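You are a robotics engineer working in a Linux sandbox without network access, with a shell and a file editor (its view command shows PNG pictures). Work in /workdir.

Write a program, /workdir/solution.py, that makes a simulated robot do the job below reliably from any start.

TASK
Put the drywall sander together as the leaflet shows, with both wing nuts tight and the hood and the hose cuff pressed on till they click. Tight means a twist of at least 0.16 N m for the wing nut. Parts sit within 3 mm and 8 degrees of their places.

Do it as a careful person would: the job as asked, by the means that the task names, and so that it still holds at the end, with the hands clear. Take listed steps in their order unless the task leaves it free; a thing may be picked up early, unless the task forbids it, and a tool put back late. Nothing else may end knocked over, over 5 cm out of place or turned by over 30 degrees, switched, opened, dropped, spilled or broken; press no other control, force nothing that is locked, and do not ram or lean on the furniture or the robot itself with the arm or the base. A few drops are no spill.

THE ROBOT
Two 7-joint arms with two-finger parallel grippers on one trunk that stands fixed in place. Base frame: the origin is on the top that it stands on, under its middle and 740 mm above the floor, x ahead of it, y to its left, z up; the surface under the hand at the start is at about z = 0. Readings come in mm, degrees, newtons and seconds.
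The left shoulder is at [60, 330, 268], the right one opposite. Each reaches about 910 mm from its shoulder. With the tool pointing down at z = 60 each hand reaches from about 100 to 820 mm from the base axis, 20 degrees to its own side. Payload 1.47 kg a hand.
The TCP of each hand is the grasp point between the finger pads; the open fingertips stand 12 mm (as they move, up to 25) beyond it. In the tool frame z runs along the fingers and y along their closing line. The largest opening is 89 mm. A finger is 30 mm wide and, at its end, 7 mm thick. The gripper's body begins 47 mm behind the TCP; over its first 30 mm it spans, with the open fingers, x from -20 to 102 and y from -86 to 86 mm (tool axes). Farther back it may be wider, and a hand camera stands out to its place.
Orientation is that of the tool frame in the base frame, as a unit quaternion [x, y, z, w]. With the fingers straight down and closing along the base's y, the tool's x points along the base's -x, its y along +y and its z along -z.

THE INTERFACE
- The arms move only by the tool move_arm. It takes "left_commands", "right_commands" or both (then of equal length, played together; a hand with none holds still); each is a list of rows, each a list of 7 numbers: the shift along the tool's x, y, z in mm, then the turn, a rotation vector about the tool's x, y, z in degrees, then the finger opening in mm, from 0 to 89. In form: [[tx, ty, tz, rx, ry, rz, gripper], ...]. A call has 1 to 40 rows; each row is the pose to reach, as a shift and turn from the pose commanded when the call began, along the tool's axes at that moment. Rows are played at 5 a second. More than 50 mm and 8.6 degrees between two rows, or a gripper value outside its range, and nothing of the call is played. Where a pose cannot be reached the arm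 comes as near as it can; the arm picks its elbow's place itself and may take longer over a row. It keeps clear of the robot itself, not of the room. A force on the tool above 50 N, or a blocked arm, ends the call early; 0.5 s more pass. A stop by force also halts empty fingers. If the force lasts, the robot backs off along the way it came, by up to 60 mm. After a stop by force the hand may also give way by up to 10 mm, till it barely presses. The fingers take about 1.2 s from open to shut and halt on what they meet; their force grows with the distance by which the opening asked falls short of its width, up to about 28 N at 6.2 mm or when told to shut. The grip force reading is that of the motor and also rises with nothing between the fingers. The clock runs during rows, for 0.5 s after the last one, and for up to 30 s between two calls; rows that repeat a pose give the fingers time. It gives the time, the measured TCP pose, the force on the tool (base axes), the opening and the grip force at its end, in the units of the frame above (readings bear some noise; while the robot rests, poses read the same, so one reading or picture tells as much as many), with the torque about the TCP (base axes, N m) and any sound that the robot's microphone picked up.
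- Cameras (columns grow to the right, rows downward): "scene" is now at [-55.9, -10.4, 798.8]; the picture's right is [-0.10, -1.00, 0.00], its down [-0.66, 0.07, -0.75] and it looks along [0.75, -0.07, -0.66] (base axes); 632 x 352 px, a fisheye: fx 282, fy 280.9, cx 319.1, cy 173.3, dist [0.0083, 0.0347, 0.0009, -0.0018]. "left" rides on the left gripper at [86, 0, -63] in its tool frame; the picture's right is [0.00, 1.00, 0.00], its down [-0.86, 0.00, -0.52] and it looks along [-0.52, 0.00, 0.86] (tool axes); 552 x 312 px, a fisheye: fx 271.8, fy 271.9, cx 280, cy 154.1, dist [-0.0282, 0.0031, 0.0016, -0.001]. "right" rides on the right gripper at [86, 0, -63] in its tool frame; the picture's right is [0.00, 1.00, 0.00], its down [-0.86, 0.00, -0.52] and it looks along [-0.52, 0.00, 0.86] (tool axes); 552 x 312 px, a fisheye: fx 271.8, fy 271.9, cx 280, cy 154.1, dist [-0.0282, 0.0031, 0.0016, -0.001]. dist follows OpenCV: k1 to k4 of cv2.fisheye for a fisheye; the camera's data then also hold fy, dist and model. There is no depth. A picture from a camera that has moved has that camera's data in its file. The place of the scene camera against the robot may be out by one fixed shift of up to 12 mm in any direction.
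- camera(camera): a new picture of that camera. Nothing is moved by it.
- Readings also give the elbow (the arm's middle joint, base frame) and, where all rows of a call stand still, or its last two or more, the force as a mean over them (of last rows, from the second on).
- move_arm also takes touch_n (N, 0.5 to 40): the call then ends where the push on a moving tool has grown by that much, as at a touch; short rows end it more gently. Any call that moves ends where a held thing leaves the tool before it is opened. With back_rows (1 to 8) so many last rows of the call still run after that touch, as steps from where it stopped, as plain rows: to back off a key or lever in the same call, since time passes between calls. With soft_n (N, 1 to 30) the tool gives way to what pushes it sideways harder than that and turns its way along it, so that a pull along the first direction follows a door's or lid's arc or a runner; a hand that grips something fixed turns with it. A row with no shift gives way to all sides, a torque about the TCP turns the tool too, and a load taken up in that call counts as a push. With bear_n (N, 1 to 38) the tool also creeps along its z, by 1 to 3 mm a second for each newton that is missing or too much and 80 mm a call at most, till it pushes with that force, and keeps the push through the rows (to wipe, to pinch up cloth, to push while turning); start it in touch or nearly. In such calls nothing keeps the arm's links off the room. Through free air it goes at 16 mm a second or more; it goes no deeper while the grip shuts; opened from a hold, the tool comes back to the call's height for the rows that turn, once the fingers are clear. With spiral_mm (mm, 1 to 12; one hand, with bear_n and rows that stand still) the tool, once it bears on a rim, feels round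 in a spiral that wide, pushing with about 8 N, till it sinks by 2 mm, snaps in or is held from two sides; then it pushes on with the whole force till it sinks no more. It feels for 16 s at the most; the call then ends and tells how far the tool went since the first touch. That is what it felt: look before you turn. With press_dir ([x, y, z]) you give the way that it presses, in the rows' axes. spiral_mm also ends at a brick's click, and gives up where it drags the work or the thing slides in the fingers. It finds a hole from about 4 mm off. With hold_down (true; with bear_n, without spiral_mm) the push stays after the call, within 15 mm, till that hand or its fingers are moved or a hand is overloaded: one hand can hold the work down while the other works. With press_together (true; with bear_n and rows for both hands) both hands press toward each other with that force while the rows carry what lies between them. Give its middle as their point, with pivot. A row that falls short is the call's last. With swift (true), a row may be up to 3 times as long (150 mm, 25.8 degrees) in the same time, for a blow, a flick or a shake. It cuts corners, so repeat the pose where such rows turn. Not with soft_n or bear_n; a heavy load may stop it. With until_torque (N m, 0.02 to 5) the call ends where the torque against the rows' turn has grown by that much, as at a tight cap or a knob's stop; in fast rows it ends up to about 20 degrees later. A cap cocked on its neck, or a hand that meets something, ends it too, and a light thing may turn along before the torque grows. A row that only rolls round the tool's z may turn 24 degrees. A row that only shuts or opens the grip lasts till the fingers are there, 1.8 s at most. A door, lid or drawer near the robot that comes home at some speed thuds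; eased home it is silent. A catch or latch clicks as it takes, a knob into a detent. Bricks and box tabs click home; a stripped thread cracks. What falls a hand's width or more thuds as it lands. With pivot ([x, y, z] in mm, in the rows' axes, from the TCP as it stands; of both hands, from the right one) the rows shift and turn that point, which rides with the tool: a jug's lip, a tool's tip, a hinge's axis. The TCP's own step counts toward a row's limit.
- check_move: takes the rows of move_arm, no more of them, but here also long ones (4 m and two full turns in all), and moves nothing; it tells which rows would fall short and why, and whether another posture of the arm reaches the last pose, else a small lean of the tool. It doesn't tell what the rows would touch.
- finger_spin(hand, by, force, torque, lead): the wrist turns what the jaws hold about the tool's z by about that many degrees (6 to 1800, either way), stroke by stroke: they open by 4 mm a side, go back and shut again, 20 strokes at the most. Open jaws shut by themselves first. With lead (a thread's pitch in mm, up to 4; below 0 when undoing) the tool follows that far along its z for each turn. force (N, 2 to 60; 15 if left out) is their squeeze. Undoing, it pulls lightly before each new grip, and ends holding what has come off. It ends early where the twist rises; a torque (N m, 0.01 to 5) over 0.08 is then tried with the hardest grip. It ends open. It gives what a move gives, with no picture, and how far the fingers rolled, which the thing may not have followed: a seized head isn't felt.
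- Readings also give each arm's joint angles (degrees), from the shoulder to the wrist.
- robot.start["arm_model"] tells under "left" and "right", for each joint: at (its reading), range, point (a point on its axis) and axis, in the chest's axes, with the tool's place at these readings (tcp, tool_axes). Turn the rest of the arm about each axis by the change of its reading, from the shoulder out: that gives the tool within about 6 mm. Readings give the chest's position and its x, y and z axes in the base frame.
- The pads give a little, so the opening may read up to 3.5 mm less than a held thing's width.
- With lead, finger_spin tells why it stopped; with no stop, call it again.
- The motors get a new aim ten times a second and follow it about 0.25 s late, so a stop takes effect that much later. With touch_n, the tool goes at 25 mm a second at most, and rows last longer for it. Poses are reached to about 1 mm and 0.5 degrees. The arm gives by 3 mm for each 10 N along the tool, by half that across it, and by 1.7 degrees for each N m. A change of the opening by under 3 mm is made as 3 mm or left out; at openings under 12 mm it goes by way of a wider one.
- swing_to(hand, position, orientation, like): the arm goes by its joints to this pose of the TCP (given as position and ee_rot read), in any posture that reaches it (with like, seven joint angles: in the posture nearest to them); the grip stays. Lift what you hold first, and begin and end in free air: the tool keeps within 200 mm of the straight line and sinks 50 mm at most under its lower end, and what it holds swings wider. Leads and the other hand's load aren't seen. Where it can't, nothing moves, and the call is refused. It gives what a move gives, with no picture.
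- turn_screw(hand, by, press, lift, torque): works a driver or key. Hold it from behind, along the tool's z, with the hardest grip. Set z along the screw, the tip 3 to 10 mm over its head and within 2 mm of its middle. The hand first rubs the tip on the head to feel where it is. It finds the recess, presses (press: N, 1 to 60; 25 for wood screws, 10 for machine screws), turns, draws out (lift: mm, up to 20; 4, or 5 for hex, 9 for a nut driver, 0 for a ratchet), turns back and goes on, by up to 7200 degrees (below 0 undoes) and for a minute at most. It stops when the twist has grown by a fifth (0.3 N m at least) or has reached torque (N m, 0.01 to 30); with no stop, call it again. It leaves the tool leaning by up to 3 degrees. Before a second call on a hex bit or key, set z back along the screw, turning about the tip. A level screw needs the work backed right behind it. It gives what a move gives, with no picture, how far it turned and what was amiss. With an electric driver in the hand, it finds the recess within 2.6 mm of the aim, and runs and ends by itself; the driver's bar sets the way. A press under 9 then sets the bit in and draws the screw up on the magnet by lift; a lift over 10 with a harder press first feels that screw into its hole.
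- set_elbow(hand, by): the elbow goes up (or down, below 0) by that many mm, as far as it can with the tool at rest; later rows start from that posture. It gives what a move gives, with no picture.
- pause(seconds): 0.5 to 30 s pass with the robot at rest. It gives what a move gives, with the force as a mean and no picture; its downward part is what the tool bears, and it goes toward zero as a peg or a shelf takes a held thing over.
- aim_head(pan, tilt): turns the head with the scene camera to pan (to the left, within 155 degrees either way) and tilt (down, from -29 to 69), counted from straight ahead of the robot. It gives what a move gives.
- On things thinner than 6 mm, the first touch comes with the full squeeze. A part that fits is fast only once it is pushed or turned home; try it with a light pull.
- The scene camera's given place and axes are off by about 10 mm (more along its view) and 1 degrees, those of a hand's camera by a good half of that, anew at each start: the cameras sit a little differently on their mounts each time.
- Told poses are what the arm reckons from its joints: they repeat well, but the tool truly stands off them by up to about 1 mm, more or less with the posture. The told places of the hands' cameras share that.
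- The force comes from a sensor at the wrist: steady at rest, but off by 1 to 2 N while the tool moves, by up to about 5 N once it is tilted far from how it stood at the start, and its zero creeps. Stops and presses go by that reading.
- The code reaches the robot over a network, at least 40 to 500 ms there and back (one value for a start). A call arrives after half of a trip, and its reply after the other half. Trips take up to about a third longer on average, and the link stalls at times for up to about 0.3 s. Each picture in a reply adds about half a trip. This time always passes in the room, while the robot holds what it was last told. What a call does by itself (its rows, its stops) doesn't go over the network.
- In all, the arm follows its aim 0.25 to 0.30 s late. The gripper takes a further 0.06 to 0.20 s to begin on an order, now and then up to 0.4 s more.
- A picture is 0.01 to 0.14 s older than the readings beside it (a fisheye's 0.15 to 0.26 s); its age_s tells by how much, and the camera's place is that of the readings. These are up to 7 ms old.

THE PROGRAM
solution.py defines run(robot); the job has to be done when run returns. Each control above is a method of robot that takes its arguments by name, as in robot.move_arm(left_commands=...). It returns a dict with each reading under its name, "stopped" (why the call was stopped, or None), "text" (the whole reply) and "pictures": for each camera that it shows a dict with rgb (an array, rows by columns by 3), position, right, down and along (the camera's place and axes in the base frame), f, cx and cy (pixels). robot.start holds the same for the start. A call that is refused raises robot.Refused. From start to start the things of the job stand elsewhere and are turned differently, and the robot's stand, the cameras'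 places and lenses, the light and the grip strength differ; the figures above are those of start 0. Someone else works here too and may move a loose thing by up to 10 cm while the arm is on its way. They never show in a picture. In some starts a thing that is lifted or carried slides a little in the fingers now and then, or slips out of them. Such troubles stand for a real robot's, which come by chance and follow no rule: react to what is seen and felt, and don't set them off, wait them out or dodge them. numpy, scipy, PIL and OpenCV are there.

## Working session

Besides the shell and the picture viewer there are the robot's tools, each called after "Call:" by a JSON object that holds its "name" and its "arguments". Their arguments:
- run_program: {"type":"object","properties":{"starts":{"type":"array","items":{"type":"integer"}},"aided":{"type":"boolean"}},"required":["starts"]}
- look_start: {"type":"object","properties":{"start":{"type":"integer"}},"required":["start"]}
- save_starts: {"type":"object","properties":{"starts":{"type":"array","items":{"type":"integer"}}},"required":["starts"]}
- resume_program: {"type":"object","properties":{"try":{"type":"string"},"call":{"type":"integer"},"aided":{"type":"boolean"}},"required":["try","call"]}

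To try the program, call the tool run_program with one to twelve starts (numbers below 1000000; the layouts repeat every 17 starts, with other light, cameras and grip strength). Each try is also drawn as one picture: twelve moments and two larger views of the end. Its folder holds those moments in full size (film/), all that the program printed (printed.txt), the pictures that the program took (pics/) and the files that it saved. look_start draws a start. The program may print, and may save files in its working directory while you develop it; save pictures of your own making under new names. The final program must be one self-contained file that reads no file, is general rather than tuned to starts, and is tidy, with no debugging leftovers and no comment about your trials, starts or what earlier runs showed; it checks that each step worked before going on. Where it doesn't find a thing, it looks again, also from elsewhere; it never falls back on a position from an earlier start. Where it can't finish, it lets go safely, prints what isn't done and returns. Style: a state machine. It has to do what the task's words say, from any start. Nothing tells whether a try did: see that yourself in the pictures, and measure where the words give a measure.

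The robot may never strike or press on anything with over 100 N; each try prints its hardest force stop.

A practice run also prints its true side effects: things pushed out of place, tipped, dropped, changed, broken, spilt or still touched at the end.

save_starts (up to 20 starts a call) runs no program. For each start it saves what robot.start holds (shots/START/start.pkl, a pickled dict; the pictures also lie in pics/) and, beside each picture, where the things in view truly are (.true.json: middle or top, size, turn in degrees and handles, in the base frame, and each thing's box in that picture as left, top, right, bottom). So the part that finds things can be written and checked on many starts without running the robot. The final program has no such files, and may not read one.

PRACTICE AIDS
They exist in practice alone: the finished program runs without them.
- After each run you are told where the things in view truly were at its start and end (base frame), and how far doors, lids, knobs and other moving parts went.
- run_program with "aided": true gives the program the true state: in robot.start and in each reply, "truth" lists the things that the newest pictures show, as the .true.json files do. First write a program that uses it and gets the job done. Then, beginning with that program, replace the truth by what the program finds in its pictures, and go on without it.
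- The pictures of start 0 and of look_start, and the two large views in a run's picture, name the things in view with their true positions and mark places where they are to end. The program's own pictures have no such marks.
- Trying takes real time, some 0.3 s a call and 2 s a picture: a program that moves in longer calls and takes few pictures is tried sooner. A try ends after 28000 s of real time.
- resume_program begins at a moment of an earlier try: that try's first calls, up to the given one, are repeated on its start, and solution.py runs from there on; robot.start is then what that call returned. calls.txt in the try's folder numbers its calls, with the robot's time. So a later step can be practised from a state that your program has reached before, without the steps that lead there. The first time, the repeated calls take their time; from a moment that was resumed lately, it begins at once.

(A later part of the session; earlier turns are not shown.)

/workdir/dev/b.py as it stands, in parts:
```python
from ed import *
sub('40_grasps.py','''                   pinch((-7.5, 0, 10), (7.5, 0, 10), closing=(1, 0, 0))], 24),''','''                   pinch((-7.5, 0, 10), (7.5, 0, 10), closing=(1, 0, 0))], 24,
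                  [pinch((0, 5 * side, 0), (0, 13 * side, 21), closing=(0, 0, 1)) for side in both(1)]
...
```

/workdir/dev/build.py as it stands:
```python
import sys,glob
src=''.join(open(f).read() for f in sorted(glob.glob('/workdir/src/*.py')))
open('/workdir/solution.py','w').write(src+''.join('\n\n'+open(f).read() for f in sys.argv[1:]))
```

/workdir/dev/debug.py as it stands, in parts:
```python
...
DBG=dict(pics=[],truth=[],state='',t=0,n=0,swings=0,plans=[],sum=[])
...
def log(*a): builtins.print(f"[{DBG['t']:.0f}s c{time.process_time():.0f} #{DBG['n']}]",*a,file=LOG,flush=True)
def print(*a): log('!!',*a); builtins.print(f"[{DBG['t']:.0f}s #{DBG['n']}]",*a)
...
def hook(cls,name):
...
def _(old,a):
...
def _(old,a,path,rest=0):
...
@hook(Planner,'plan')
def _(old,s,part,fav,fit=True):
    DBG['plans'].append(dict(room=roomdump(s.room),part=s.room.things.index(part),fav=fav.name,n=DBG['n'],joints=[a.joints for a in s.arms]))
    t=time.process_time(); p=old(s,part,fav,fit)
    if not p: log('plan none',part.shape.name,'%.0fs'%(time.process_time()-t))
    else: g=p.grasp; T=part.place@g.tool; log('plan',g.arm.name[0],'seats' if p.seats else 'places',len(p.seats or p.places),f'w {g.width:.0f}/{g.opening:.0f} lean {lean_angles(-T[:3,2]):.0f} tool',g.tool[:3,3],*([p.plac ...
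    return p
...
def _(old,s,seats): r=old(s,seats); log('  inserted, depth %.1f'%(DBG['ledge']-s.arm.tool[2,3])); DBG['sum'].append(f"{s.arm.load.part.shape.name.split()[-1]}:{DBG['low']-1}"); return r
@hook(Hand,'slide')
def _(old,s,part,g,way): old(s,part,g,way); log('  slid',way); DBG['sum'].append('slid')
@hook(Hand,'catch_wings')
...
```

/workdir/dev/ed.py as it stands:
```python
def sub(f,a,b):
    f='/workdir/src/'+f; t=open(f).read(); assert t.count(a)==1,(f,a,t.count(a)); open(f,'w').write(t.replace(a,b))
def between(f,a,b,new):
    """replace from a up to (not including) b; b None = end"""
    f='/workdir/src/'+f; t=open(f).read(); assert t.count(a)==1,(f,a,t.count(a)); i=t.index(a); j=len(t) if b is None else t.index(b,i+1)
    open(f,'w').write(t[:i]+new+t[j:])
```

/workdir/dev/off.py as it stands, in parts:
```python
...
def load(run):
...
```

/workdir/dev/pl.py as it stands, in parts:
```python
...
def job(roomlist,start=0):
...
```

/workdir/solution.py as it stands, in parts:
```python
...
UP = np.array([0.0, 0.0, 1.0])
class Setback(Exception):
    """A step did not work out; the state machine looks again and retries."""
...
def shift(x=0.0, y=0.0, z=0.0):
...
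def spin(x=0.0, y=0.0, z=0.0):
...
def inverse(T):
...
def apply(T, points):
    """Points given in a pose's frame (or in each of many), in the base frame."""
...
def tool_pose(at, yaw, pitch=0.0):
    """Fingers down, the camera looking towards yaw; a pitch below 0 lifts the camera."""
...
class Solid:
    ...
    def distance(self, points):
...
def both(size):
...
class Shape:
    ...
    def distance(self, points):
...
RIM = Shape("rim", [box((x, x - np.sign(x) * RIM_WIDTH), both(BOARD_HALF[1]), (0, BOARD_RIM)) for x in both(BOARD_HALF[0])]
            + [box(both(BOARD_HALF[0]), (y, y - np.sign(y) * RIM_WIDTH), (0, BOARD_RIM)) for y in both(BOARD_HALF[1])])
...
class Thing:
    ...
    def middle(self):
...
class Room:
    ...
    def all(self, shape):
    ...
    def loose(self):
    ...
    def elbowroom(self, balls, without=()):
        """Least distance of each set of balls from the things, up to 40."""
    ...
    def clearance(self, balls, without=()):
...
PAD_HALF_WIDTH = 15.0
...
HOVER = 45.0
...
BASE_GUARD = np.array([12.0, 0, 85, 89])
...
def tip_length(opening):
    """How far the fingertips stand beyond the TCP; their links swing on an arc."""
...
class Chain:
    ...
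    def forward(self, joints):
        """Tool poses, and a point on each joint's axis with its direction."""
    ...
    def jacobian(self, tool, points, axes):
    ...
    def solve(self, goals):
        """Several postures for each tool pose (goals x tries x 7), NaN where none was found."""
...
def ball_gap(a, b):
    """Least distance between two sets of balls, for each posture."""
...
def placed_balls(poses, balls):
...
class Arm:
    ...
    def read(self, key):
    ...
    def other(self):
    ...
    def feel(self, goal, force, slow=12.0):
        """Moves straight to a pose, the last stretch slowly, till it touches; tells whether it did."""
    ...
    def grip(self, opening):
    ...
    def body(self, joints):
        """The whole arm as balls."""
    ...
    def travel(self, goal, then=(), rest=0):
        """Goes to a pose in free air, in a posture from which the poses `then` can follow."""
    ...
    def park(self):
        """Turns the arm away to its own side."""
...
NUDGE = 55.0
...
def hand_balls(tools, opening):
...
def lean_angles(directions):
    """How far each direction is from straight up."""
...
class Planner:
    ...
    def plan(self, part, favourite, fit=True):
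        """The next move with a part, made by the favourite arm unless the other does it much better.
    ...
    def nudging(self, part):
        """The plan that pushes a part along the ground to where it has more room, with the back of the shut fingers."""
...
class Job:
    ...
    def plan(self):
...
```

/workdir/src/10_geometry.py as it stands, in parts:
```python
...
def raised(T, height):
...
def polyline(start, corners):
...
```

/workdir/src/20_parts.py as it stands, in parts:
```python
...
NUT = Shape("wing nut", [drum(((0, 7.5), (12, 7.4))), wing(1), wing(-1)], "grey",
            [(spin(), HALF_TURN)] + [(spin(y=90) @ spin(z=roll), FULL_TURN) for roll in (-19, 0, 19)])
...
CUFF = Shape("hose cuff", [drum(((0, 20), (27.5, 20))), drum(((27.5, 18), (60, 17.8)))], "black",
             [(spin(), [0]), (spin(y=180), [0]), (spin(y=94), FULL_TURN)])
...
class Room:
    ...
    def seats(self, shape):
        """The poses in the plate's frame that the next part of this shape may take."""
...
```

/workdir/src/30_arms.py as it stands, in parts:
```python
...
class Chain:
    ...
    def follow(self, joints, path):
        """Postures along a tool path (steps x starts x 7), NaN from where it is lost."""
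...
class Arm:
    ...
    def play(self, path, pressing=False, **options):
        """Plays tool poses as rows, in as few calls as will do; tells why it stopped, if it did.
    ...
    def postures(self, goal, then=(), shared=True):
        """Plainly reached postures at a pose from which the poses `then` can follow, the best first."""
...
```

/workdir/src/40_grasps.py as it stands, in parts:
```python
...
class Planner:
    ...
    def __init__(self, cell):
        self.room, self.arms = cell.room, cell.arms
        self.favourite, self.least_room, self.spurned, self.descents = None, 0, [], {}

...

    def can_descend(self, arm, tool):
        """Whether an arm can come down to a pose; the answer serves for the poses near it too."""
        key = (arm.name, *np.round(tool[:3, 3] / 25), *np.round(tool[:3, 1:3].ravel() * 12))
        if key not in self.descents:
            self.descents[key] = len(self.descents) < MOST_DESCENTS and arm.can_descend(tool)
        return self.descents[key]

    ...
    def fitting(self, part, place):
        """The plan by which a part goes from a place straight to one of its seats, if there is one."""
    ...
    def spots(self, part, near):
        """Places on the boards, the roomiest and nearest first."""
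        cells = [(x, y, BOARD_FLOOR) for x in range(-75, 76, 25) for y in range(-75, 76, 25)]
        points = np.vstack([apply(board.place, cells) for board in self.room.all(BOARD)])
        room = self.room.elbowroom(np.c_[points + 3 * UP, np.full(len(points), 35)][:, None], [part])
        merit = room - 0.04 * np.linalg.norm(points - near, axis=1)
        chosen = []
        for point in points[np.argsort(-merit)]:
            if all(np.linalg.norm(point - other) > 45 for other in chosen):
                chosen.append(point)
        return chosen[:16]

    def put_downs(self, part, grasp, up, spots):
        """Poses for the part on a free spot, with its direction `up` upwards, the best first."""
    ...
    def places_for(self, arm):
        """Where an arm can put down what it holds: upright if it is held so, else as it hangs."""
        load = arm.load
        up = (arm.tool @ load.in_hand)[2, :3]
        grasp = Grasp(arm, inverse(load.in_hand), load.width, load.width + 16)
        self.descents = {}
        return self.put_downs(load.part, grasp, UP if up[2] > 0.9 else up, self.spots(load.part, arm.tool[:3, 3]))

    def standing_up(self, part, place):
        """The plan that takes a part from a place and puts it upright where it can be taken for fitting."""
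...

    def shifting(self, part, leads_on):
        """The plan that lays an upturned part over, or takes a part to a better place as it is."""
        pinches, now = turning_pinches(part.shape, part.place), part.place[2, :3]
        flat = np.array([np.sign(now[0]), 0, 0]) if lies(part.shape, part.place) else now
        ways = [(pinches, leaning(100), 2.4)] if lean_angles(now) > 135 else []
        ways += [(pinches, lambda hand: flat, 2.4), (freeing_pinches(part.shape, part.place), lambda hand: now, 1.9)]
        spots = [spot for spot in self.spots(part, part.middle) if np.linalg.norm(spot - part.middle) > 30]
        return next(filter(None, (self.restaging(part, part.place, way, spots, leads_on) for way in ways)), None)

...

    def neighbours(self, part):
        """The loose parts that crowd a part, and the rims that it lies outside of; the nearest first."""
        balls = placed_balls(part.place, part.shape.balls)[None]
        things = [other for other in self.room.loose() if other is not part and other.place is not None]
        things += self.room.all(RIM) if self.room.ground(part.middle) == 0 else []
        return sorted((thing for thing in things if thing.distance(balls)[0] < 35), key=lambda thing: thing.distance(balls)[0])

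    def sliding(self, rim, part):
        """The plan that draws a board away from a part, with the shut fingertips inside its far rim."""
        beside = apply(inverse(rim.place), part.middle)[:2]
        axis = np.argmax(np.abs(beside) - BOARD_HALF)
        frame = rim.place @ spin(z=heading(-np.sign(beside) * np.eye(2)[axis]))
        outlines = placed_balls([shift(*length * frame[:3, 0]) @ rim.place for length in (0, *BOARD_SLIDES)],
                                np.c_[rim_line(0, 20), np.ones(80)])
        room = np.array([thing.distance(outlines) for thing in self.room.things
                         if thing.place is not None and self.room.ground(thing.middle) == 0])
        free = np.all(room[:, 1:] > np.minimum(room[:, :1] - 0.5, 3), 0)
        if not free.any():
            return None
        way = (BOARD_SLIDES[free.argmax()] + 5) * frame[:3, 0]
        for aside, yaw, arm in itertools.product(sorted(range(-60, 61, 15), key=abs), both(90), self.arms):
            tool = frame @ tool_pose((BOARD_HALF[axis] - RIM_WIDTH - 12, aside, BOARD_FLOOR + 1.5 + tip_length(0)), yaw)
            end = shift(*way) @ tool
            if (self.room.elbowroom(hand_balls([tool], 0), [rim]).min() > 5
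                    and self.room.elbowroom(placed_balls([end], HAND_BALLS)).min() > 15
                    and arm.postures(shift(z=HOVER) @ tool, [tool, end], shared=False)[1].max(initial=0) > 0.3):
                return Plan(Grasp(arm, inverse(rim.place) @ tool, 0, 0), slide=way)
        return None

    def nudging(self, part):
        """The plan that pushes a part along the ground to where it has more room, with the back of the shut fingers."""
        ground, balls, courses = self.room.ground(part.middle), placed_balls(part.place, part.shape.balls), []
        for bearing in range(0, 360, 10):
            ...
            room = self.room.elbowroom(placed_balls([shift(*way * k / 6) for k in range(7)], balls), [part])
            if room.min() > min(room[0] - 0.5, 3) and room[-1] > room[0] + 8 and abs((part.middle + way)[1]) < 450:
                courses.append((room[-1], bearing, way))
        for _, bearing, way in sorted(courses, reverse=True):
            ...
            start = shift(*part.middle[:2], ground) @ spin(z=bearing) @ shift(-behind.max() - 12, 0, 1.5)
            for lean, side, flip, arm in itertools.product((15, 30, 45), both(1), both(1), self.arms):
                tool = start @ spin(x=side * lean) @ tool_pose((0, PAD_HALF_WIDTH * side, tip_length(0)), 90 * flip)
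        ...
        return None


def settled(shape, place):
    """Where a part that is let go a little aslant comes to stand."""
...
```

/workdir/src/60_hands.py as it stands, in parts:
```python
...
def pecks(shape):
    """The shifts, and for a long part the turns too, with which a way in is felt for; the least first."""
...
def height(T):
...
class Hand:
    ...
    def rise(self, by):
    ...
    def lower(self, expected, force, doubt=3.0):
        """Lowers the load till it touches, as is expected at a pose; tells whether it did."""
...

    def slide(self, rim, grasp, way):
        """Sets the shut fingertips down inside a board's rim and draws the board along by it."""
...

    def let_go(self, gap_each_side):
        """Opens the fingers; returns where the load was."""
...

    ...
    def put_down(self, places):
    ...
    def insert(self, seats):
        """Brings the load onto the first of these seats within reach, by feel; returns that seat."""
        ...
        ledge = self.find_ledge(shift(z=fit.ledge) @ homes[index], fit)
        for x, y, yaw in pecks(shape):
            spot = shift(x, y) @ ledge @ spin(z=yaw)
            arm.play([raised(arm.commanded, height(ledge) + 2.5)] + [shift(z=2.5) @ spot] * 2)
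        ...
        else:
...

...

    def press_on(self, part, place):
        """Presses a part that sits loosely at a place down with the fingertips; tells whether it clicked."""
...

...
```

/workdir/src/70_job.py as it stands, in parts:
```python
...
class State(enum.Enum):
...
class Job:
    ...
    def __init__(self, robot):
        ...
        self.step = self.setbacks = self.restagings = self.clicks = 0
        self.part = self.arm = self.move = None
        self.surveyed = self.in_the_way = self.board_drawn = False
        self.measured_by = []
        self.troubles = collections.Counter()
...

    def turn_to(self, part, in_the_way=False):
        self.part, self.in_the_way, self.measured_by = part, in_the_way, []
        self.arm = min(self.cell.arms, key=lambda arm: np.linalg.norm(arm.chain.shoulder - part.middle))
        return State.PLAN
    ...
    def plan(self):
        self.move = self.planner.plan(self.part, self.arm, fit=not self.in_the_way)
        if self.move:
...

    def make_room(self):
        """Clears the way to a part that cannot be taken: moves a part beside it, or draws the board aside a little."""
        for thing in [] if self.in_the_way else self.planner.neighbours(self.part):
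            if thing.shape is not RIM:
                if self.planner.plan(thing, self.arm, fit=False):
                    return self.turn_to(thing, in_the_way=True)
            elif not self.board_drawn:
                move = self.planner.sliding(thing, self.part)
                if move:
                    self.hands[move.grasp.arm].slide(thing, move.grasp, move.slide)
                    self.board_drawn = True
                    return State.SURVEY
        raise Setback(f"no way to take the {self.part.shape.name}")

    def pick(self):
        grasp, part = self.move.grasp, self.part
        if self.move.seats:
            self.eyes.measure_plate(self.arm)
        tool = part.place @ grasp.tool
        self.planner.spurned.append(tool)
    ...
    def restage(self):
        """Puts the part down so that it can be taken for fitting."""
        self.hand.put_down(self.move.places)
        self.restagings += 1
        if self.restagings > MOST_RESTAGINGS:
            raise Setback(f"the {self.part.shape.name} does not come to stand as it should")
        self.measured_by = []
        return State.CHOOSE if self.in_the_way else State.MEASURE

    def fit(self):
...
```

```bash
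cd /workdir; export OMP_NUM_THREADS=1; cat > dev/t10.py <<'E'
from top import *
import itertools
from solution import *
d=load('044_start16'); p=d['plans'][-1]; j=job(p['room']); self=j.planner
part=min((x for x in j.room.all(S.NUT) if x.place is not None),key=lambda n:n.middle[2])
ground, balls = self.room.ground(part.middle), placed_balls(part.place, part.shape.balls)
def margins(s,joints):
    tool, points, axes = s.chain.forward(joints)
    links, hand = s.chain.balls(points, axes), S.placed_balls(tool, S.HAND_BALLS)
    outer = np.concatenate([links[:, -3:], hand], 1)
    M=[np.minimum(joints - s.chain.low, s.chain.high - joints).min(1) - 4, S.ball_gap(outer, links[:, :5]) - 5, s.cell.room.clearance(links[:, 3:]) - 12]
    M.append((np.linalg.svd(s.chain.jacobian(tool, points, axes), compute_uv=False)[:, -1]-0.035)*500)
    M.append(S.ball_gap(np.concatenate([links, hand], 1), s.other.body(S.PARKED)) - 10)
    arm=j.cell.arms[1]
    pads = S.apply(tool, [(0, y, 0) for y in S.both(20)]) - arm.chain.shoulder * (1, 1, 0) - S.BASE_GUARD[:3]
    pads[..., 2] = np.maximum(pads[..., 2], 0)
    M.append(2 * (np.linalg.norm(pads, axis=-1).min(1) - S.BASE_GUARD[3]))
    return np.array(M).T
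for bearing in range(90,150,10):
    way = NUDGE * spin(z=bearing)[:3, 0]
    room = self.room.elbowroom(placed_balls([shift(*way * k / 6) for k in range(7)], balls), [part]); print(bearing,room)
    behind = (apply(part.place, part.shape.corners) - part.middle) @ -way / NUDGE
    start = shift(*part.middle[:2], ground) @ spin(z=bearing) @ shift(-behind.max() - 12, 0, 1.5)
    if bearing in (120,130):
      for lean, side, flip, arm in itertools.product((30, 45,55), [1], both(1), self.arms):
        tool = start @ spin(x=side * lean) @ tool_pose((0, PAD_HALF_WIDTH * side, tip_length(0)), 90 * flip)
        out=[]
        for g in (tool,S.shift(z=45)@tool):
            J=arm.chain.solve(g[None])[0]; J=J[~np.isnan(J[:,0])]
            if len(J): M=margins(arm,J); k=M.min(1).argmax(); out.append(M[k].round())
        print('  ',lean,flip,arm.name,tool[:3,3],self.room.elbowroom(hand_balls([tool], 0), [part]),*out)
E
python3 dev/t10.py
```

```text
90 [17.8 22.9 27.2 26.7 26.1 25.6 25.1]
100 [17.8 21.5 25.9 31.1 32.5 33.6 34.7]
110 [17.8 20.  23.1 27.  31.6 36.9 40. ]
120 [17.8 18.4 20.1 22.6 26.  30.2 35. ]
   30 -1 left [ 147.8 -295.1   30. ] [-14.7] [ 51. 214.  21.  57.   5. -10.] [ 65. 221.  28.  53. -20. -10.]
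   30 -1 right [ 147.8 -295.1   30. ] [-14.7]
   30 1 left [ 147.8 -295.1   30. ] [-16.1] [ 71. 214.  21.  57.   5. -10.] [ 76. 214.  28.  57.  -3. -10.]
   30 1 right [ 147.8 -295.1   30. ] [-16.1]
   45 -1 left [ 154.2 -291.4   29.3] [-17.7] [ 58. 216.  28.  55.  35.   5.] [ 59. 215.  28.  54.  -8.   5.]
   45 -1 right [ 154.2 -291.4   29.3] [-17.7] [-15.  39.  28.  -5. 403.   5.] [ -1.   7.  28.  23. 377.   5.]
   45 1 left [ 154.2 -291.4   29.3] [-13.7] [ 69. 213.  28.  59.  47.   5.] [ 74. 212.  28.  59.  27.   5.]
   45 1 right [ 154.2 -291.4   29.3] [-13.7] [ 13.  85.  28.  29. 410.   5.] [ 14.  56.  28.  36. 395.   5.]
   55 -1 left [ 158.3 -289.    27.7] [-19.2] [ 29. 213.  28.  58.  45.  14.] [ 27. 212.  18.  61.   4.  14.]
   55 -1 right [ 158.3 -289.    27.7] [-19.2] [ -1.  63.  28.  27. 325.  14.] [-16.  31.  28.  -2. 392.  14.]
   55 1 left [ 158.3 -289.    27.7] [-13.5] [ 65. 213.  28.  58.  85.  14.] [ 72. 212.  28.  61.  49.  14.]
   55 1 right [ 158.3 -289.    27.7] [-13.5] [ 22.  95.  28.  42. 410.  14.] [ 21.  85.  28.  42. 397.  14.]
130 [17.8 16.8 16.9 18.  20.  23.  26.8]
   30 -1 left [ 152.4 -292.1   30. ] [-9.] [ 56. 211.  23.  60.  13.  -6.] [ 19. 219.  28. -12. -16.  -6.]
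   30 -1 right [ 152.4 -292.1   30. ] [-9.]
   30 1 left [ 152.4 -292.1   30. ] [3.4] [ 74. 211.  22.  60.  13.  -6.] [ 51. 216.  28.  56.  -1.  -6.]
   30 1 right [ 152.4 -292.1   30. ] [3.4]
   45 -1 left [ 158.  -287.3   29.3] [-5.8] [ 61. 211.  28.  59.  37.   9.] [ 41. 207.  28.  64.  -7.   9.]
   45 -1 right [ 158.  -287.3   29.3] [-5.8] [-15.  42.  28.  -9. 382.   9.] [  1.   9.  28.  23. 359.   9.]
   45 1 left [ 158.  -287.3   29.3] [-5.8] [ 62. 211.  28.  58.  65.   9.] [ 25. 232.  28.  12.  30.   9.]
   45 1 right [ 158.  -287.3   29.3] [-5.8] [ 14.  80.  28.  57. 387.   9.] [ 14.  59.  28.  57. 381.   9.]
   55 -1 left [ 161.7 -284.3   27.7] [-21.] [ 24. 208.  28.  66.  47.  18.] [ 29. 207.  28.  68.   6.  18.]
   55 -1 right [ 161.7 -284.3   27.7] [-21.] [  0.  65.  28.  27. 321.  18.] [-13.  34.  28.   0. 361.  18.]
   55 1 left [ 161.7 -284.3   27.7] [-21.] [ 57. 209.  28.  58.  88.  18.] [ 74. 207.  28.  68.  52.  18.]
   55 1 right [ 161.7 -284.3   27.7] [-21.] [ 22. 110.  28.  72. 369.  18.] [ 22.  87.  28.  41. 369.  18.]
140 [17.8 15.3 13.7 13.2 13.7 15.4 17.9]
```

```bash
cd /workdir; export OMP_NUM_THREADS=1; cat > dev/t11.py <<'E'
from top import *
from solution import *
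for a in sys.argv[1:]:
    run,n=a.split(':'); d=load(run); p=min(d['plans'],key=lambda p:abs(p['n']-int(n))); j=job(p['room'])
    part=min((x for x in j.room.all(S.NUT) if x.place is not None),key=lambda n:n.middle[2]); print(a,part.middle)
    for other in [None]+[t for t in j.room.loose() if t is not part and np.linalg.norm(t.middle-part.middle)<160]:
        if other: P,other.place=other.place,None
        q=j.planner.plan(part,j.cell.arms[1]); m=j.planner.nudging(part)
        print('  without',other and other.shape.name,q and (q.grasp.arm.name,q.grasp.width,round(lean_angles(-(part.place@q.grasp.tool)[:3,2])),j.planner.least_room),m and (m.grasp.arm.name,m.slide))
        if other: other.place=P
E
python3 dev/t11.py 044_start16:999 044_start16:79
```

```text
044_start16:999 [ 132.9 -267.5    7.6]
  without None None None
  without hose cuff None None
  without wing nut ('right', 31.4, 36, 0.8) None
044_start16:79 [ 131.1 -266.1    9.1]
  without None None None
  without hose cuff None None
  without wing nut None None
```

```bash
cd /workdir; export OMP_NUM_THREADS=1; cat >> dev/t10.py <<'E'
print('----')
j.room.all(CUFF)[0].place=None
for bearing in (110,120,130):
    way = NUDGE * spin(z=bearing)[:3, 0]
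    behind = (apply(part.place, part.shape.corners) - part.middle) @ -way / NUDGE
    start = shift(*part.middle[:2], ground) @ spin(z=bearing) @ shift(-behind.max() - 12, 0, 1.5)
    for lean, side, flip, arm in itertools.product((45,55), [1], [1], self.arms):
        tool = start @ spin(x=side * lean) @ tool_pose((0, PAD_HALF_WIDTH * side, tip_length(0)), 90 * flip)
        end = shift(*way + way * 5 / NUDGE) @ tool
        H=shift(z=45)@tool; J=arm.chain.solve(H[None])[0]; J=J[~np.isnan(J[:,0])]; k=margins(arm,J).min(1).argmax()
        F=arm.chain.follow(J[k:k+1],[H]+polyline(H,[tool,end]))[:,0]
        print(bearing,lean,arm.name,self.room.elbowroom(hand_balls([tool,end], 0), [part]),margins(arm,F).min(0) if not np.isnan(F).any() else 'nan',J[k],arm.postures(H,[tool,end],shared=False)[1].round(2).tolist())
E
python3 dev/t10.py | sed -n '/----/,$p'
```

```text
----
110 45 left [ 9.6 24.3] [ 64.3 208.6  28.   50.6  23.8  -6. ] [61.  44.6  9.9 86.9 45.3 60.  60.8] []
110 45 right [ 9.6 24.3] [ 12.3  37.6  28.   -8.6 369.6  -6. ] [-37.1 -25.9  63.2 163.6  18.9  77.5 -18.6] []
110 55 left [11.6 21.7] [ 60.5 209.5  28.   49.5  46.2   3.3] [65.3 48.2 -0.6 83.8 60.2 71.1 51.5] [0.11, 0.11, 0.11, 0.11, 0.11, 0.11]
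110 55 right [11.6 21.7] [ 20.4  79.8  28.   37.5 386.9   3.3] [-20.    0.3  40.6 156.6   0.4  78.1   0.4] [0.13, 0.13, 0.13, 0.12, 0.12]
120 45 left [12.9  6.4] [ 68.1 203.1  28.   58.3  26.9   3. ] [64.7 39.7  5.5 95.2 55.2 52.8 60.8] []
120 45 right [12.9  6.4] [ 13.1  54.2  28.   22.3 357.9   3. ] [-11.2 -15.7  40.7 163.4   6.3  74.  -10.1] [0.12, 0.12, 0.12, 0.11, 0.11]
120 55 left [9.2 4.8] [ 65.9 203.5  28.   59.   49.1  12.4] [63.6 42.5  2.4 94.2 66.1 60.9 51.3] [0.41, 0.4, 0.4, 0.4, 0.39]
120 55 right [9.2 4.8] [ 21.3  84.5  28.   41.7 335.8  12.4] [ 67.8   1.3 -40.2 155.7  -1.5  78.3  -1.8] [0.5, 0.5, 0.5, 0.46, 0.45]
130 45 left [10.8 -8.3] [ 25.5 231.3  28.    9.8  30.    8.7] [  68.5   66.   -13.9   56.  -114.6  -65.5 -109.6] []
130 45 right [10.8 -8.3] [ 13.3  58.7  28.   54.5 341.2   8.7] [ 27.9 -11.6   5.8 163.   -3.9  73.4  -4.3] [0.35, 0.35, 0.35, 0.32, 0.31]
130 55 left [  6.5 -11.4] [ 63.2 198.2  28.   66.1  52.   18.1] [ 65.7  37.6   1.2 102.7  76.1  53.2  49.6] [0.58, 0.56, 0.56, 0.56, 0.54]
130 55 right [  6.5 -11.4] [ 21.9  87.1  28.   37.  333.5  18.1] [ -7.6   1.9  41.5 155.1  -5.8  78.5  -1.3] [0.72, 0.72, 0.72, 0.67, 0.65, 0.01]
```

```bash
cd /workdir; export OMP_NUM_THREADS=1; python3 - <<'E'
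import sys; sys.path.insert(0,'dev')
from ed import *
f='40_grasps.py'
between(f,'''        self.favourite, self.least_room, self.spurned''','''    def can_descend(''','''        self.favourite, self.blocked, self.least_room, self.spurned, self.descents = None, None, 0, [], {}

    def plan(self, part, favourite, blocked=None):
        """The next move with a part, made by the favourite arm unless the other does it much better.

        blocked: the part out of whose way it is only to be taken.
        """
        self.favourite, self.blocked = favourite, blocked
        for self.least_room in (2.5, 0.8):
            self.descents = {}
            plan = ((not blocked and self.fitting(part, part.place)) or self.standing_up(part, part.place)
                    or self.shifting(part, self.standing_up))
            if plan:
                return plan
        return self.shifting(part, lambda *_: True)

''')
sub(f,'''        room = self.room.elbowroom(np.c_[points + 3 * UP''','''        if self.blocked:
            away = np.linalg.norm(np.vstack([points, near]) - self.blocked.middle, axis=1)
            points = points[away[:-1] > away[-1] + 40]
        room = self.room.elbowroom(np.c_[points + 3 * UP''')
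sub(f,'''        self.descents = {}
        return self.put_downs(load.part''','''        self.blocked, self.descents = None, {}
        return self.put_downs(load.part''')
between(f,'''    def neighbours(self, part):''','''        beside = apply(inverse(rim''','''    def obstacle(self, part, favourite):
        """The neighbour to take out of a part's way: one without which it could be moved, else one that crowds it."""
        balls, suspects = placed_balls(part.place, part.shape.balls)[None], []
        for other in self.room.loose():
            if other is not part and other.place is not None and np.linalg.norm(other.middle - part.middle) < 170:
                distance, place, other.place = other.distance(balls)[0], other.place, None
                hinders = bool(self.plan(part, favourite) or self.nudging(part))
                other.place = place
                if hinders or distance < 35:
                    suspects.append((distance - 40 * hinders, other))
        suspects.sort(key=lambda suspect: suspect[0])
        return next((other for _, other in suspects if self.plan(other, favourite, blocked=part)), None)

    def rim_beside(self, part):
        """The rim that a part on the table lies against."""
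        balls = placed_balls(part.place, part.shape.balls)[None]
        rims = self.room.all(RIM) if self.room.ground(part.middle) == 0 else []
        return next((rim for rim in rims if rim.distance(balls)[0] < 35), None)

    def sliding(self, rim, part):
        """The plan that draws a board away from a part, with the shut fingertips inside its far rim."""
''')
sub(f,"itertools.product((15, 30, 45), both(1)","itertools.product((15, 30, 45, 55), both(1)")
sub(f,'''            if room.min() > min(room[0] - 0.5, 3) and room[-1] > room[0] + 8 and abs((part.middle + way)[1]) < 450:
''','''            if room.min() > min(room[0] - 0.5, 3) and room[-1] > room[0] + 8 and way[1] * part.middle[1] < 20 * NUDGE:
''')
f='70_job.py'
sub(f,'''        self.part = self.arm = self.move = None
        self.surveyed = self.in_the_way = self.board_drawn = False
''','''        self.part = self.arm = self.move = self.blocked = None
        self.surveyed = self.board_drawn = False
''')
sub(f,'''    def turn_to(self, part, in_the_way=False):
        self.part, self.in_the_way, self.measured_by = part, in_the_way, []
''','''    def turn_to(self, part, blocked=None):
        self.part, self.blocked, self.measured_by = part, blocked, []
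''')
sub(f,"self.planner.plan(self.part, self.arm, fit=not self.in_the_way)","self.planner.plan(self.part, self.arm, self.blocked)")
between(f,"    def make_room(self):","    def pick(self):",'''    def make_room(self):
        """Frees a part that cannot be taken: draws the board aside a little, nudges the part, or moves a neighbour."""
        part, planner = self.part, self.planner
        rim = None if self.board_drawn else planner.rim_beside(part)
        move = rim and planner.sliding(rim, part)
        if move:
            self.hands[move.grasp.arm].slide(rim, move)
            self.board_drawn = True
            return State.SURVEY
        move = planner.nudging(part)
        if move:
            self.hands[move.grasp.arm].slide(part, move)
            return self.after_restaging()
        obstacle = None if self.blocked else planner.obstacle(part, self.arm)
        if obstacle is None:
            raise Setback(f"no way to take the {part.shape.name}")
        return self.turn_to(obstacle, blocked=part)

''')
sub(f,'''        self.hand.put_down(self.move.places)
        self.restagings += 1
''','''        self.hand.put_down(self.move.places)
        return self.after_restaging()

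    def after_restaging(self):
        self.restagings += 1
''')
sub(f,"return State.CHOOSE if self.in_the_way else State.MEASURE","return State.CHOOSE if self.blocked else State.MEASURE")
f='60_hands.py'
between(f,"    def slide(self, rim, grasp, way):","    def let_go(",'''    def slide(self, thing, plan):
        """Sets the shut fingertips down beside a part or inside a board's rim, and slides it along with them."""
        arm, tool, way = self.arm, thing.place @ plan.grasp.tool, plan.slide
        arm.other.park()
        arm.grip(0)
        arm.travel(shift(z=HOVER) @ tool, then=[tool, shift(*way) @ tool], rest=1)
        arm.feel(shift(z=-4) @ tool, 4, slow=12)
        if height(arm.tool) > height(tool) + 1.5:
            raise Setback(f"the fingertips met something on their way down to the {thing.shape.name}")
        self.rise(1.5)
        arm.move(shift(*way) @ arm.commanded, step=3, pressing=True, touch_n=20)
        arm.move(shift(*-0.08 * way) @ arm.commanded)
        self.rise(HOVER)
        thing.place = shift(*0.9 * way) @ thing.place

''')
t=open('dev/debug.py').read()
t=t.replace("def _(old,s,part,fav,fit=True):","def _(old,s,part,fav,blocked=None):").replace("p=old(s,part,fav,fit)","p=old(s,part,fav,blocked)")
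t=t.replace("def _(old,s,part,g,way): old(s,part,g,way); log('  slid',way); DBG['sum'].append('slid')","def _(old,s,part,m): old(s,part,m); log('  slid',part.shape.name,m.slide); DBG['sum'].append('slid-'+part.shape.name[-3:])")
open('dev/debug.py','w').write(t)
E
python3 dev/build.py; cat > dev/t11.py <<'E'
from top import *
from solution import *
for a in sys.argv[1:]:
    run,n=a.split(':'); d=load(run); p=min(d['plans'],key=lambda p:abs(p['n']-int(n))); j=job(p['room']); P=j.planner; R=j.cell.arms[1]
    part=min((x for x in j.room.all(S.NUT) if x.place is not None),key=lambda n:n.middle[2]); print(a,part.middle)
    for k in range(5):
        t=time.process_time(); q=P.plan(part,R)
        if q: print('  plan',q.grasp.arm.name,q.grasp.width,round(lean_angles(-(part.place@q.grasp.tool)[:3,2])),P.least_room); break
        m=P.nudging(part)
        if m: print('  nudge',m.grasp.arm.name,m.slide); part.place=shift(*0.9*m.slide)@part.place; continue
        o=P.obstacle(part,R)
        if not o: print('  stuck'); break
        q=P.plan(o,R,part); print('  move',o.shape.name,o.middle,q.places[0][:3,3],'%.0fs'%(time.process_time()-t)); o.place=settled(o.shape,q.places[0])
E
python3 dev/t11.py 044_start16:999
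```

```text
044_start16:999 [ 132.9 -267.5    7.6]Traceback (most recent call last):
  File "/workdir/dev/t11.py", line 11, in <module>
    o=P.obstacle(part,R)
  File "/workdir/solution.py", line 1586, in obstacle
    return next((other for _, other in suspects if self.plan(other, favourite, blocked=part)), None)
  File "/workdir/solution.py", line 1586, in <genexpr>
    return next((other for _, other in suspects if self.plan(other, favourite, blocked=part)), None)
                                                   ~~~~~~~~~^^^^^^^^^^^^^^^^^^^^^^^^^^^^^^^^
  File "/workdir/solution.py", line 1389, in plan
    plan = ((not blocked and self.fitting(part, part.place)) or self.standing_up(part, part.place)
                                                                ~~~~~~~~~~~~~~~~^^^^^^^^^^^^^^^^^^
  File "/workdir/solution.py", line 1551, in standing_up
    return self.restaging(part, place, way, self.spots(part, place[:3, 3]), self.fitting)
           ~~~~~~~~~~~~~~^^^^^^^^^^^^^^^^^^^^^^^^^^^^^^^^^^^^^^^^^^^^^^^^^^^^^^^^^^^^^^^^
  File "/workdir/solution.py", line 1568, in restaging
    places = list(itertools.islice((P for P in places if leads_on(part, settled(part.shape, P))), 3))
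  File "/workdir/solution.py", line 1568, in <genexpr>
    places = list(itertools.islice((P for P in places if leads_on(part, settled(part.shape, P))), 3))
                                                         ~~~~~~~~^^^^^^^^^^^^^^^^^^^^^^^^^^^^^^
  File "/workdir/solution.py", line 1496, in fitting
    seats = self.usable_seats(part, grasp)
  File "/workdir/solution.py", line 1503, in usable_seats
    seats = self.room.seats(part.shape)
  File "/workdir/solution.py", line 280, in seats
    port = self.all(HOOD)[0].seat @ shift(PORT_X, 0, 27 if shape is RING else 47)
           ~~~~~~~~~~~~~~~~~~~~~~~^~~~~~~~~~~~~~~~~~~~~~~~~~~~~~~~~~~~~~~~~~~~~~~
ValueError: matmul: Input operand 0 does not have enough dimensions (has 0, gufunc core with signature (n?,k),(k,m?)->(n?,m?) requires 1)
```

```bash
cd /workdir; export OMP_NUM_THREADS=1; python3 - <<'E'
import sys; sys.path.insert(0,'dev')
from ed import *
f='40_grasps.py'
sub(f,'''            plan = ((not blocked and self.fitting(part, part.place)) or self.standing_up(part, part.place)
                    or self.shifting(part, self.standing_up))
            if plan:
                return plan
        return self.shifting(part, lambda *_: True)
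''','''            plan = self.shifting(part) if blocked else (
                self.fitting(part, part.place) or self.standing_up(part, part.place) or self.shifting(part, self.standing_up))
            if plan:
                return plan
        return None if blocked else self.shifting(part)
''')
sub(f,"    def shifting(self, part, leads_on):","    def shifting(self, part, leads_on=lambda part, place: True):")
E
python3 dev/build.py; python3 dev/t11.py 044_start16:999
```

```text
044_start16:999 [ 132.9 -267.5    7.6]
  move hose cuff [ 245.5 -269.2   36. ] [ 297.4 -266.6    6. ] 20s
  nudge left [-30.  52.   0.]
  plan right 31.4 30 2.5
```

```bash
cd /workdir; grep -n "FIT" runs/041_start10/log.txt; awk '/measured.*wing nut/{f=1} f' runs/041_start10/log.txt | sed -n '/FIT/,$p' | head -40 | cut -c1-170; echo; for s in 0 9 12 7 16 3 2; do grep -B6 "SCREW" runs/041_start$s/log.txt | grep "lower\|ledge\|inserted" | cut -c1-120; done | head -60
```

```text
14:[142s c14 #92] FIT
42:[247s c20 #152] FIT
80:[404s c33 #235] FIT
111:[547s c48 #316] FIT
[404s c33 #235] FIT
[407s c33 #237] !!    STOP stopped in row 6 (left hand): the held thing left the tool; the commanded pose is now the measured one
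[407s c33 #237] !! fit: the left arm did not arrive: stopped in row 6 (left hand): the held thing left the tool; the commanded pose is now the measured one
[407s c33 #237] RECOVER
[416s c34 #245] SEEK [269.  -22.7 160.4] ['wing nut [283.1 -44.7  13.6] yaw -22.8 tilt 92 err [-0.9  0.3  0.6] true yaw -16.0 tilt 90']
[440s c37 #252]    blocked: the right arm has no posture for that pose [  72.4  -41.6  -51.3  165.1  -24.4   60.6 -126.9] [ 184.7 -192.5  111.4] [ 7.9 -5.5  0. ] 55
[440s c37 #252]    blocked: the right arm has no posture for that pose [  72.4  -41.6  -51.3  165.1  -24.4   60.6 -126.9] [ 177.5 -189.9  111.4] [ 9.6 -0.8  0. ] 85
[440s c37 #252]    blocked: the right arm has no posture for that pose [  72.4  -41.6  -51.3  165.1  -24.4   60.6 -126.9] [ 189.  -197.2  111.4] [ 4.8 -8.4  0. ] 30
[449s c38 #256] measured r wing nut [ 177.4 -203.9    8.9] yaw -32.3 tilt 84 err [-0.6  2.1 -0.1] true yaw 156.0 tilt 81 match 0.82
[449s c40 #256] !! plan: no way to take the wing nut
[449s c40 #256] RECOVER
[449s c42 #256] plan r places 3 w 21/32 lean 2 tool [-17.4  -5.8  10.5] [ 327.2 -115.5   13.5] tilt 90 room 2.5 2s
[468s c43 #267] measured r wing nut [283.8 -43.2  13.4] yaw -17.2 tilt 90 err [-0.2  1.8  0.4] true yaw -16.0 tilt 90 match 0.82
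[468s c46 #267] plan r places 3 w 38/45 lean 0 tool [-16.2  -5.1  13.9] [288.7 -61.8   9.3] tilt 26 room 2.5 3s
[468s c46 #267] PICK
[474s c46 #268]     grip 45 -> 44.1 z 112.2 113.2 F [-0.1 -0.1  0.4]
[481s c46 #274]   confirm 0.84 [-0.1 -1.2 -0. ]
[486s c46 #275]     feel [285.  -39.5  29.6] touch goal [284.7 -39.9  23.7] F [ 0.  -0.1  1.3]
[488s c46 #277]     grip 28 -> 37.2 z 30.4 30.5 F [-0.2 -0.1  1. ]
[490s c46 #278]   take width 37.2
[490s c46 #278] RESTAGE
[503s c46 #285]     lower [295.7 -68.5  31. ] touch exp z 29.5 F 4 w 37.2
[518s c47 #298] measured r wing nut [291.2 -62.5  16.5] yaw 118.2 tilt 0 err [ 1.2  1.5 -0.5] true yaw 118.0 tilt 0 match 0.83
[518s c48 #298] plan r seats 19 w 3/19 lean 0 tool [ 0.  0. 39.] room 2.5 1s
[518s c48 #298] PICK
[533s c48 #309] plate r plate [277.4 173.7  17. ] yaw 38.5 tilt 0 err [0.4 1.7 0. ] true yaw -141.0 tilt 0 match 0.57
[535s c48 #310]     grip 19 -> 19.2 z 208.6 208.3 F [-0.3 -0.2  0.2]
[539s c48 #313]   confirm 0.69 [-0.3 -0.  -0. ]
[544s c48 #314]     feel [291.6 -62.7  44.5] - goal [291.2 -62.5  45. ] F [-0.3 -0.4  0.4]
[546s c48 #315]     grip -7 -> 3.6 z 44.5 44.6 F [-0.4 -0.3  0.3]
[547s c48 #316]   take width 3.6
[547s c48 #316] FIT
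[562s c49 #323]     lower [184.5  93.6  72.6] touch exp z 72.6 F 14 w 3.6
[562s c49 #323]   ledge +0.0
[566s c49 #325]     lower [182.9  99.2  72.6] touch exp z 72.6 F 14 w 3.6
[570s c49 #327]     lower [181.9  97.6  71.2] touch exp z 72.6 F 14 w 3.6
[575s c49 #329]     lower [185.   97.7  72.4] touch exp z 72.6 F 14 w 3.6
[579s c49 #331]     lower [184.2  98.6  72.4] touch exp z 72.6 F 14 w 3.6
[583s c49 #333]     lower [184.3  99.9  72.3] touch exp z 72.6 F 14 w 3.6
[587s c49 #335]     lower [182.  100.1  72.1] touch exp z 72.6 F 14 w 3.6

[372s c41 #238]     lower [432.4  40.   73.2] touch exp z 73.2 F 14 w 3.6
[372s c41 #238]   ledge +0.0
[377s c41 #241]     lower [437.6  38.1  69.2] touch exp z 73.2 F 14 w 3.6
[379s c41 #242]     lower [437.5  38.1  69.2] touch exp z 63.2 F 14 w 3.6
[379s c41 #242]   inserted, depth 4.0
[699s c54 #409]     lower [349.7 265.   75.6] touch exp z 73.1 F 14 w 3.6
[699s c54 #409]   ledge +2.5
[703s c54 #411]     lower [354.8 264.1  71.5] touch exp z 75.6 F 14 w 3.6
[704s c54 #412]     lower [354.8 264.1  71.5] touch exp z 65.6 F 14 w 3.6
[704s c54 #412]   inserted, depth 4.1
[350s c26 #230]     lower [304.3 193.6  74.4] touch exp z 74.6 F 14 w 3.6
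[354s c26 #232]     lower [304.9 195.2  74.1] touch exp z 74.6 F 14 w 3.6
[358s c26 #234]     lower [304.3 196.2  73.9] touch exp z 74.6 F 14 w 3.6
[363s c26 #237]     lower [301.7 196.1  69.9] touch exp z 74.6 F 14 w 3.6
[365s c26 #238]     lower [302.2 195.5  69.8] touch exp z 64.6 F 14 w 3.6
[365s c26 #238]   inserted, depth 4.8
[622s c35 #363]     lower [198.  -17.1  74.7] touch exp z 72.4 F 14 w 3.6
[622s c35 #363]   ledge +2.3
[627s c35 #366]     lower [202.1 -20.6  71.2] touch exp z 74.7 F 14 w 3.6
[629s c35 #367]     lower [202.1 -20.8  70.3] touch exp z 64.7 F 14 w 3.6
[629s c35 #367]   inserted, depth 4.4
[340s c39 #223]     lower [404.2  -4.6  73. ] touch exp z 72.9 F 14 w 3.7
[340s c39 #223]   ledge +0.1
[345s c39 #226]     lower [405.7   1.2  68.5] touch exp z 73.0 F 14 w 3.7
[347s c39 #227]     lower [405.5   0.9  68.5] touch exp z 63.0 F 14 w 3.7
[347s c39 #227]   inserted, depth 4.5
[659s c51 #399]     lower [193.6  99.9  73.3] touch exp z 73.3 F 14 w 3.7
[659s c51 #399]   ledge +0.0
[664s c51 #402]     lower [189.8 104.6  69.3] touch exp z 73.3 F 14 w 3.7
[666s c51 #403]     lower [189.7 104.4  69.3] touch exp z 63.3 F 14 w 3.7
[666s c51 #403]   inserted, depth 4.0
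[527s c39 #336]     lower [ 223.2 -219.    72.1] touch exp z 72.2 F 14 w 3.6
[527s c39 #336]   ledge -0.1
[532s c39 #339]     lower [ 225.4 -224.1   68.2] touch exp z 72.1 F 14 w 3.6
[534s c39 #340]     lower [ 225.3 -224.    68.2] touch exp z 62.1 F 14 w 3.6
[534s c39 #340]   inserted, depth 3.9
[507s c44 #316]     lower [172.1   9.6  72.8] touch exp z 72.8 F 14 w 3.6
[507s c44 #316]   ledge +0.0
[511s c44 #318]     lower [177.2   9.   68.7] touch exp z 72.8 F 14 w 3.6
[512s c44 #319]     lower [177.2   9.2  68.7] touch exp z 62.8 F 14 w 3.6
[512s c44 #319]   inserted, depth 4.1
[339s c32 #206]     lower [242.8  71.2  72.2] touch exp z 72.3 F 14 w 3.6
[339s c32 #206]   ledge -0.1
[343s c32 #208]     lower [248.   70.7  67.9] touch exp z 72.2 F 14 w 3.6
[345s c32 #209]     lower [248.   70.7  67.9] touch exp z 62.2 F 14 w 3.6
[345s c32 #209]   inserted, depth 4.3
```

```bash
cd /workdir; sed -n 112,160p runs/041_start10/log.txt | cut -c1-150
```

```text
[562s c49 #323]     lower [184.5  93.6  72.6] touch exp z 72.6 F 14 w 3.6
[562s c49 #323]   ledge +0.0
[566s c49 #325]     lower [182.9  99.2  72.6] touch exp z 72.6 F 14 w 3.6
[570s c49 #327]     lower [181.9  97.6  71.2] touch exp z 72.6 F 14 w 3.6
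[575s c49 #329]     lower [185.   97.7  72.4] touch exp z 72.6 F 14 w 3.6
[579s c49 #331]     lower [184.2  98.6  72.4] touch exp z 72.6 F 14 w 3.6
[583s c49 #333]     lower [184.3  99.9  72.3] touch exp z 72.6 F 14 w 3.6
[587s c49 #335]     lower [182.  100.1  72.1] touch exp z 72.6 F 14 w 3.6
[592s c49 #337]     lower [181.7  99.   71.1] touch exp z 72.6 F 14 w 3.6
[596s c49 #339]     lower [181.8  97.9  70.6] touch exp z 72.6 F 14 w 3.6
[601s c49 #341]     lower [183.   97.   70.7] touch exp z 72.6 F 14 w 3.6
[605s c49 #343]     lower [185.   97.9  70.6] touch exp z 72.6 F 14 w 3.6
[610s c49 #345]     lower [185.1  99.9  70.7] touch exp z 72.6 F 14 w 3.6
[614s c49 #347]     lower [183.1 101.7  70.7] touch exp z 72.6 F 14 w 3.6
[618s c49 #349]     lower [180.4 100.6  70.6] touch exp z 72.6 F 14 w 3.6
[623s c49 #351]     lower [181.5  96.5  70.9] touch exp z 72.6 F 14 w 3.6
[627s c49 #353]     lower [184.7  97.1  70.8] touch exp z 72.6 F 14 w 3.6
[632s c49 #355]     lower [185.7  98.6  70.7] touch exp z 72.6 F 14 w 3.6
[636s c49 #357]     lower [184.4 101.3  70.8] touch exp z 72.6 F 14 w 3.6
[640s c49 #359]     lower [181.5 101.6  70.6] touch exp z 72.6 F 14 w 3.6
[645s c49 #361]     lower [179.8  99.4  70.5] touch exp z 72.6 F 14 w 3.6
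[649s c49 #363]     lower [179.4  97.6  70.6] touch exp z 72.6 F 14 w 3.6
[654s c49 #365]     lower [180.9  97.1  70.5] touch exp z 72.6 F 14 w 3.6
[658s c49 #367]     lower [182.1  96.4  70.7] touch exp z 72.6 F 14 w 3.6
[663s c49 #369]     lower [183.8  95.4  70.7] touch exp z 72.6 F 14 w 3.6
[667s c49 #371]     lower [185.6  96.9  70.6] touch exp z 72.6 F 14 w 3.6
[672s c49 #373]     lower [186.8  97.7  71. ] touch exp z 72.6 F 14 w 3.6
[676s c49 #375]     lower [186.6 100.7  70.7] touch exp z 72.6 F 14 w 3.6
[680s c49 #377]     lower [186.1 101.4  70.7] touch exp z 72.6 F 14 w 3.6
[685s c49 #379]     lower [183.5 103.   70.9] touch exp z 72.6 F 14 w 3.6
[690s c49 #381]     lower [182.  102.4  70.8] touch exp z 72.6 F 14 w 3.6
[694s c49 #383]     lower [180.2 101.4  70.8] touch exp z 72.6 F 14 w 3.6
[698s c49 #385]     lower [179.1 100.4  70.7] touch exp z 72.6 F 14 w 3.6
[703s c49 #387]     lower [181.1  95.7  70.9] touch exp z 72.6 F 14 w 3.6
[707s c49 #389]     lower [184.8  95.1  71.1] touch exp z 72.6 F 14 w 3.6
[711s c49 #391]     lower [187.5  98.8  71.1] touch exp z 72.6 F 14 w 3.6
[716s c49 #393]     lower [185.7 102.7  71.1] touch exp z 72.6 F 14 w 3.6
[720s c49 #395]     lower [181.  102.6  70.9] touch exp z 72.6 F 14 w 3.6
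[724s c49 #397]     lower [178.5  98.6  70.8] touch exp z 72.6 F 14 w 3.6
[724s c49 #397] !! fit: the wing nut found no way in
[724s c49 #397] RECOVER
[732s c50 #400] !!    STOP stopped in row 16 (right hand): the held thing left the tool; the commanded pose is now the measured one
[732s c50 #400] !! recover: the right arm did not arrive: stopped in row 16 (right hand): the held thing left the tool; the commanded pose is now the 
[732s c50 #400] RECOVER
[740s c50 #408] SEEK [301.3 -63.  160.4] ['wing nut ?']
[776s c57 #440] surveyed; missing ['wing nut'] boards 2
[791s c59 #445]    blocked: the right arm has no posture for that pose [ 14.9 -44.   56.5 163.6  29.1  62.9 125.9] [ 188.3 -196.1  111.4] [ 5.5 -8.   
[791s c59 #445]    blocked: the right arm has no posture for that pose [ 14.9 -44.   56.5 163.6  29.1  62.9 125.9] [ 190.9 -203.3  111.4] [ 0.7 -9.6  
[791s c59 #445]    blocked: the right arm has no posture for that pose [ 14.9 -44.   56.5 163.6  29.1  62.9 125.9] [ 183.6 -191.7  111.4] [ 8.3 -4.9  
```

```bash
cd /workdir; export OMP_NUM_THREADS=1; python3 - <<'E'
import sys; sys.path.insert(0,'dev')
from ed import *
f='60_hands.py'
between(f,'''        for x, y, yaw in pecks(shape):
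            spot''','''    def press_on(''','''        if not any(self.peck(shift(x, y) @ ledge @ spin(z=yaw), fit) for x, y, yaw in pecks(shape)):
            raise Setback(f"the {shape.name} found no way in")
        return seats[index]

    def find_ledge(self, expected, fit):
        """Sets the load down beside its way in, to feel how high it stands when it misses."""
        arm, above = self.arm, self.arm.commanded
        for side in both(fit.aside):
            arm.move(above @ shift(y=side), rest=1)
            touched = self.lower(expected @ shift(y=side), fit.force)
            excess = height(arm.tool) - height(expected)
            if touched and -min(fit.depth, 4) < excess < 14:
                slid = shift(z=excess) @ expected
                arm.load.in_hand = inverse(slid) @ expected @ arm.load.in_hand
                arm.play([raised(arm.commanded, height(slid) + 2.5)])
                return slid
            arm.move(above @ shift(y=side))
        raise Setback(f"the seat for the {arm.load.part.shape.name} is not where it was seen")

    def peck(self, spot, fit):
        """Sets the load down at a spot on its ledge; tells whether it went in, and lifts it again if not."""
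        arm, shape = self.arm, self.arm.load.part.shape
        weight = self.weigh(shift(z=2.5) @ spot)
        self.lower(spot, fit.force)
        sunk = height(spot) - height(arm.tool)
        if sunk > 2.5:
            for force in (fit.force, 16):
                self.lower(shift(z=-fit.ledge) @ spot, force)
                if height(spot) - height(arm.tool) > fit.depth:
                    return True
            raise Setback(f"the {shape.name} sticks on its way in")
        pull = self.weigh(raised(arm.commanded, height(spot) + 2.5)) - weight
        return shape is NUT and sunk > 0.9 and pull > 0.7 and self.lower(spot, fit.force)

    def weigh(self, tool):
        """Rests at a pose near by; returns the downward force on the hand there."""
        self.arm.play([tool] * 3)
        return -self.arm.read("contact_force")[2]

''')
t=open('dev/debug.py').read()
t=t.replace("@hook(Hand,'slide')","@hook(Hand,'weigh')\ndef _(old,s,T):\n    r=old(s,T)\n    if s.arm.load.part.shape is NUT: log('    weigh %.1f'%r)\n    return r\n@hook(Hand,'slide')")
open('dev/debug.py','w').write(t)
E
python3 dev/build.py dev/debug.py; python3 -c "import solution"
```

```text
(no output)
```

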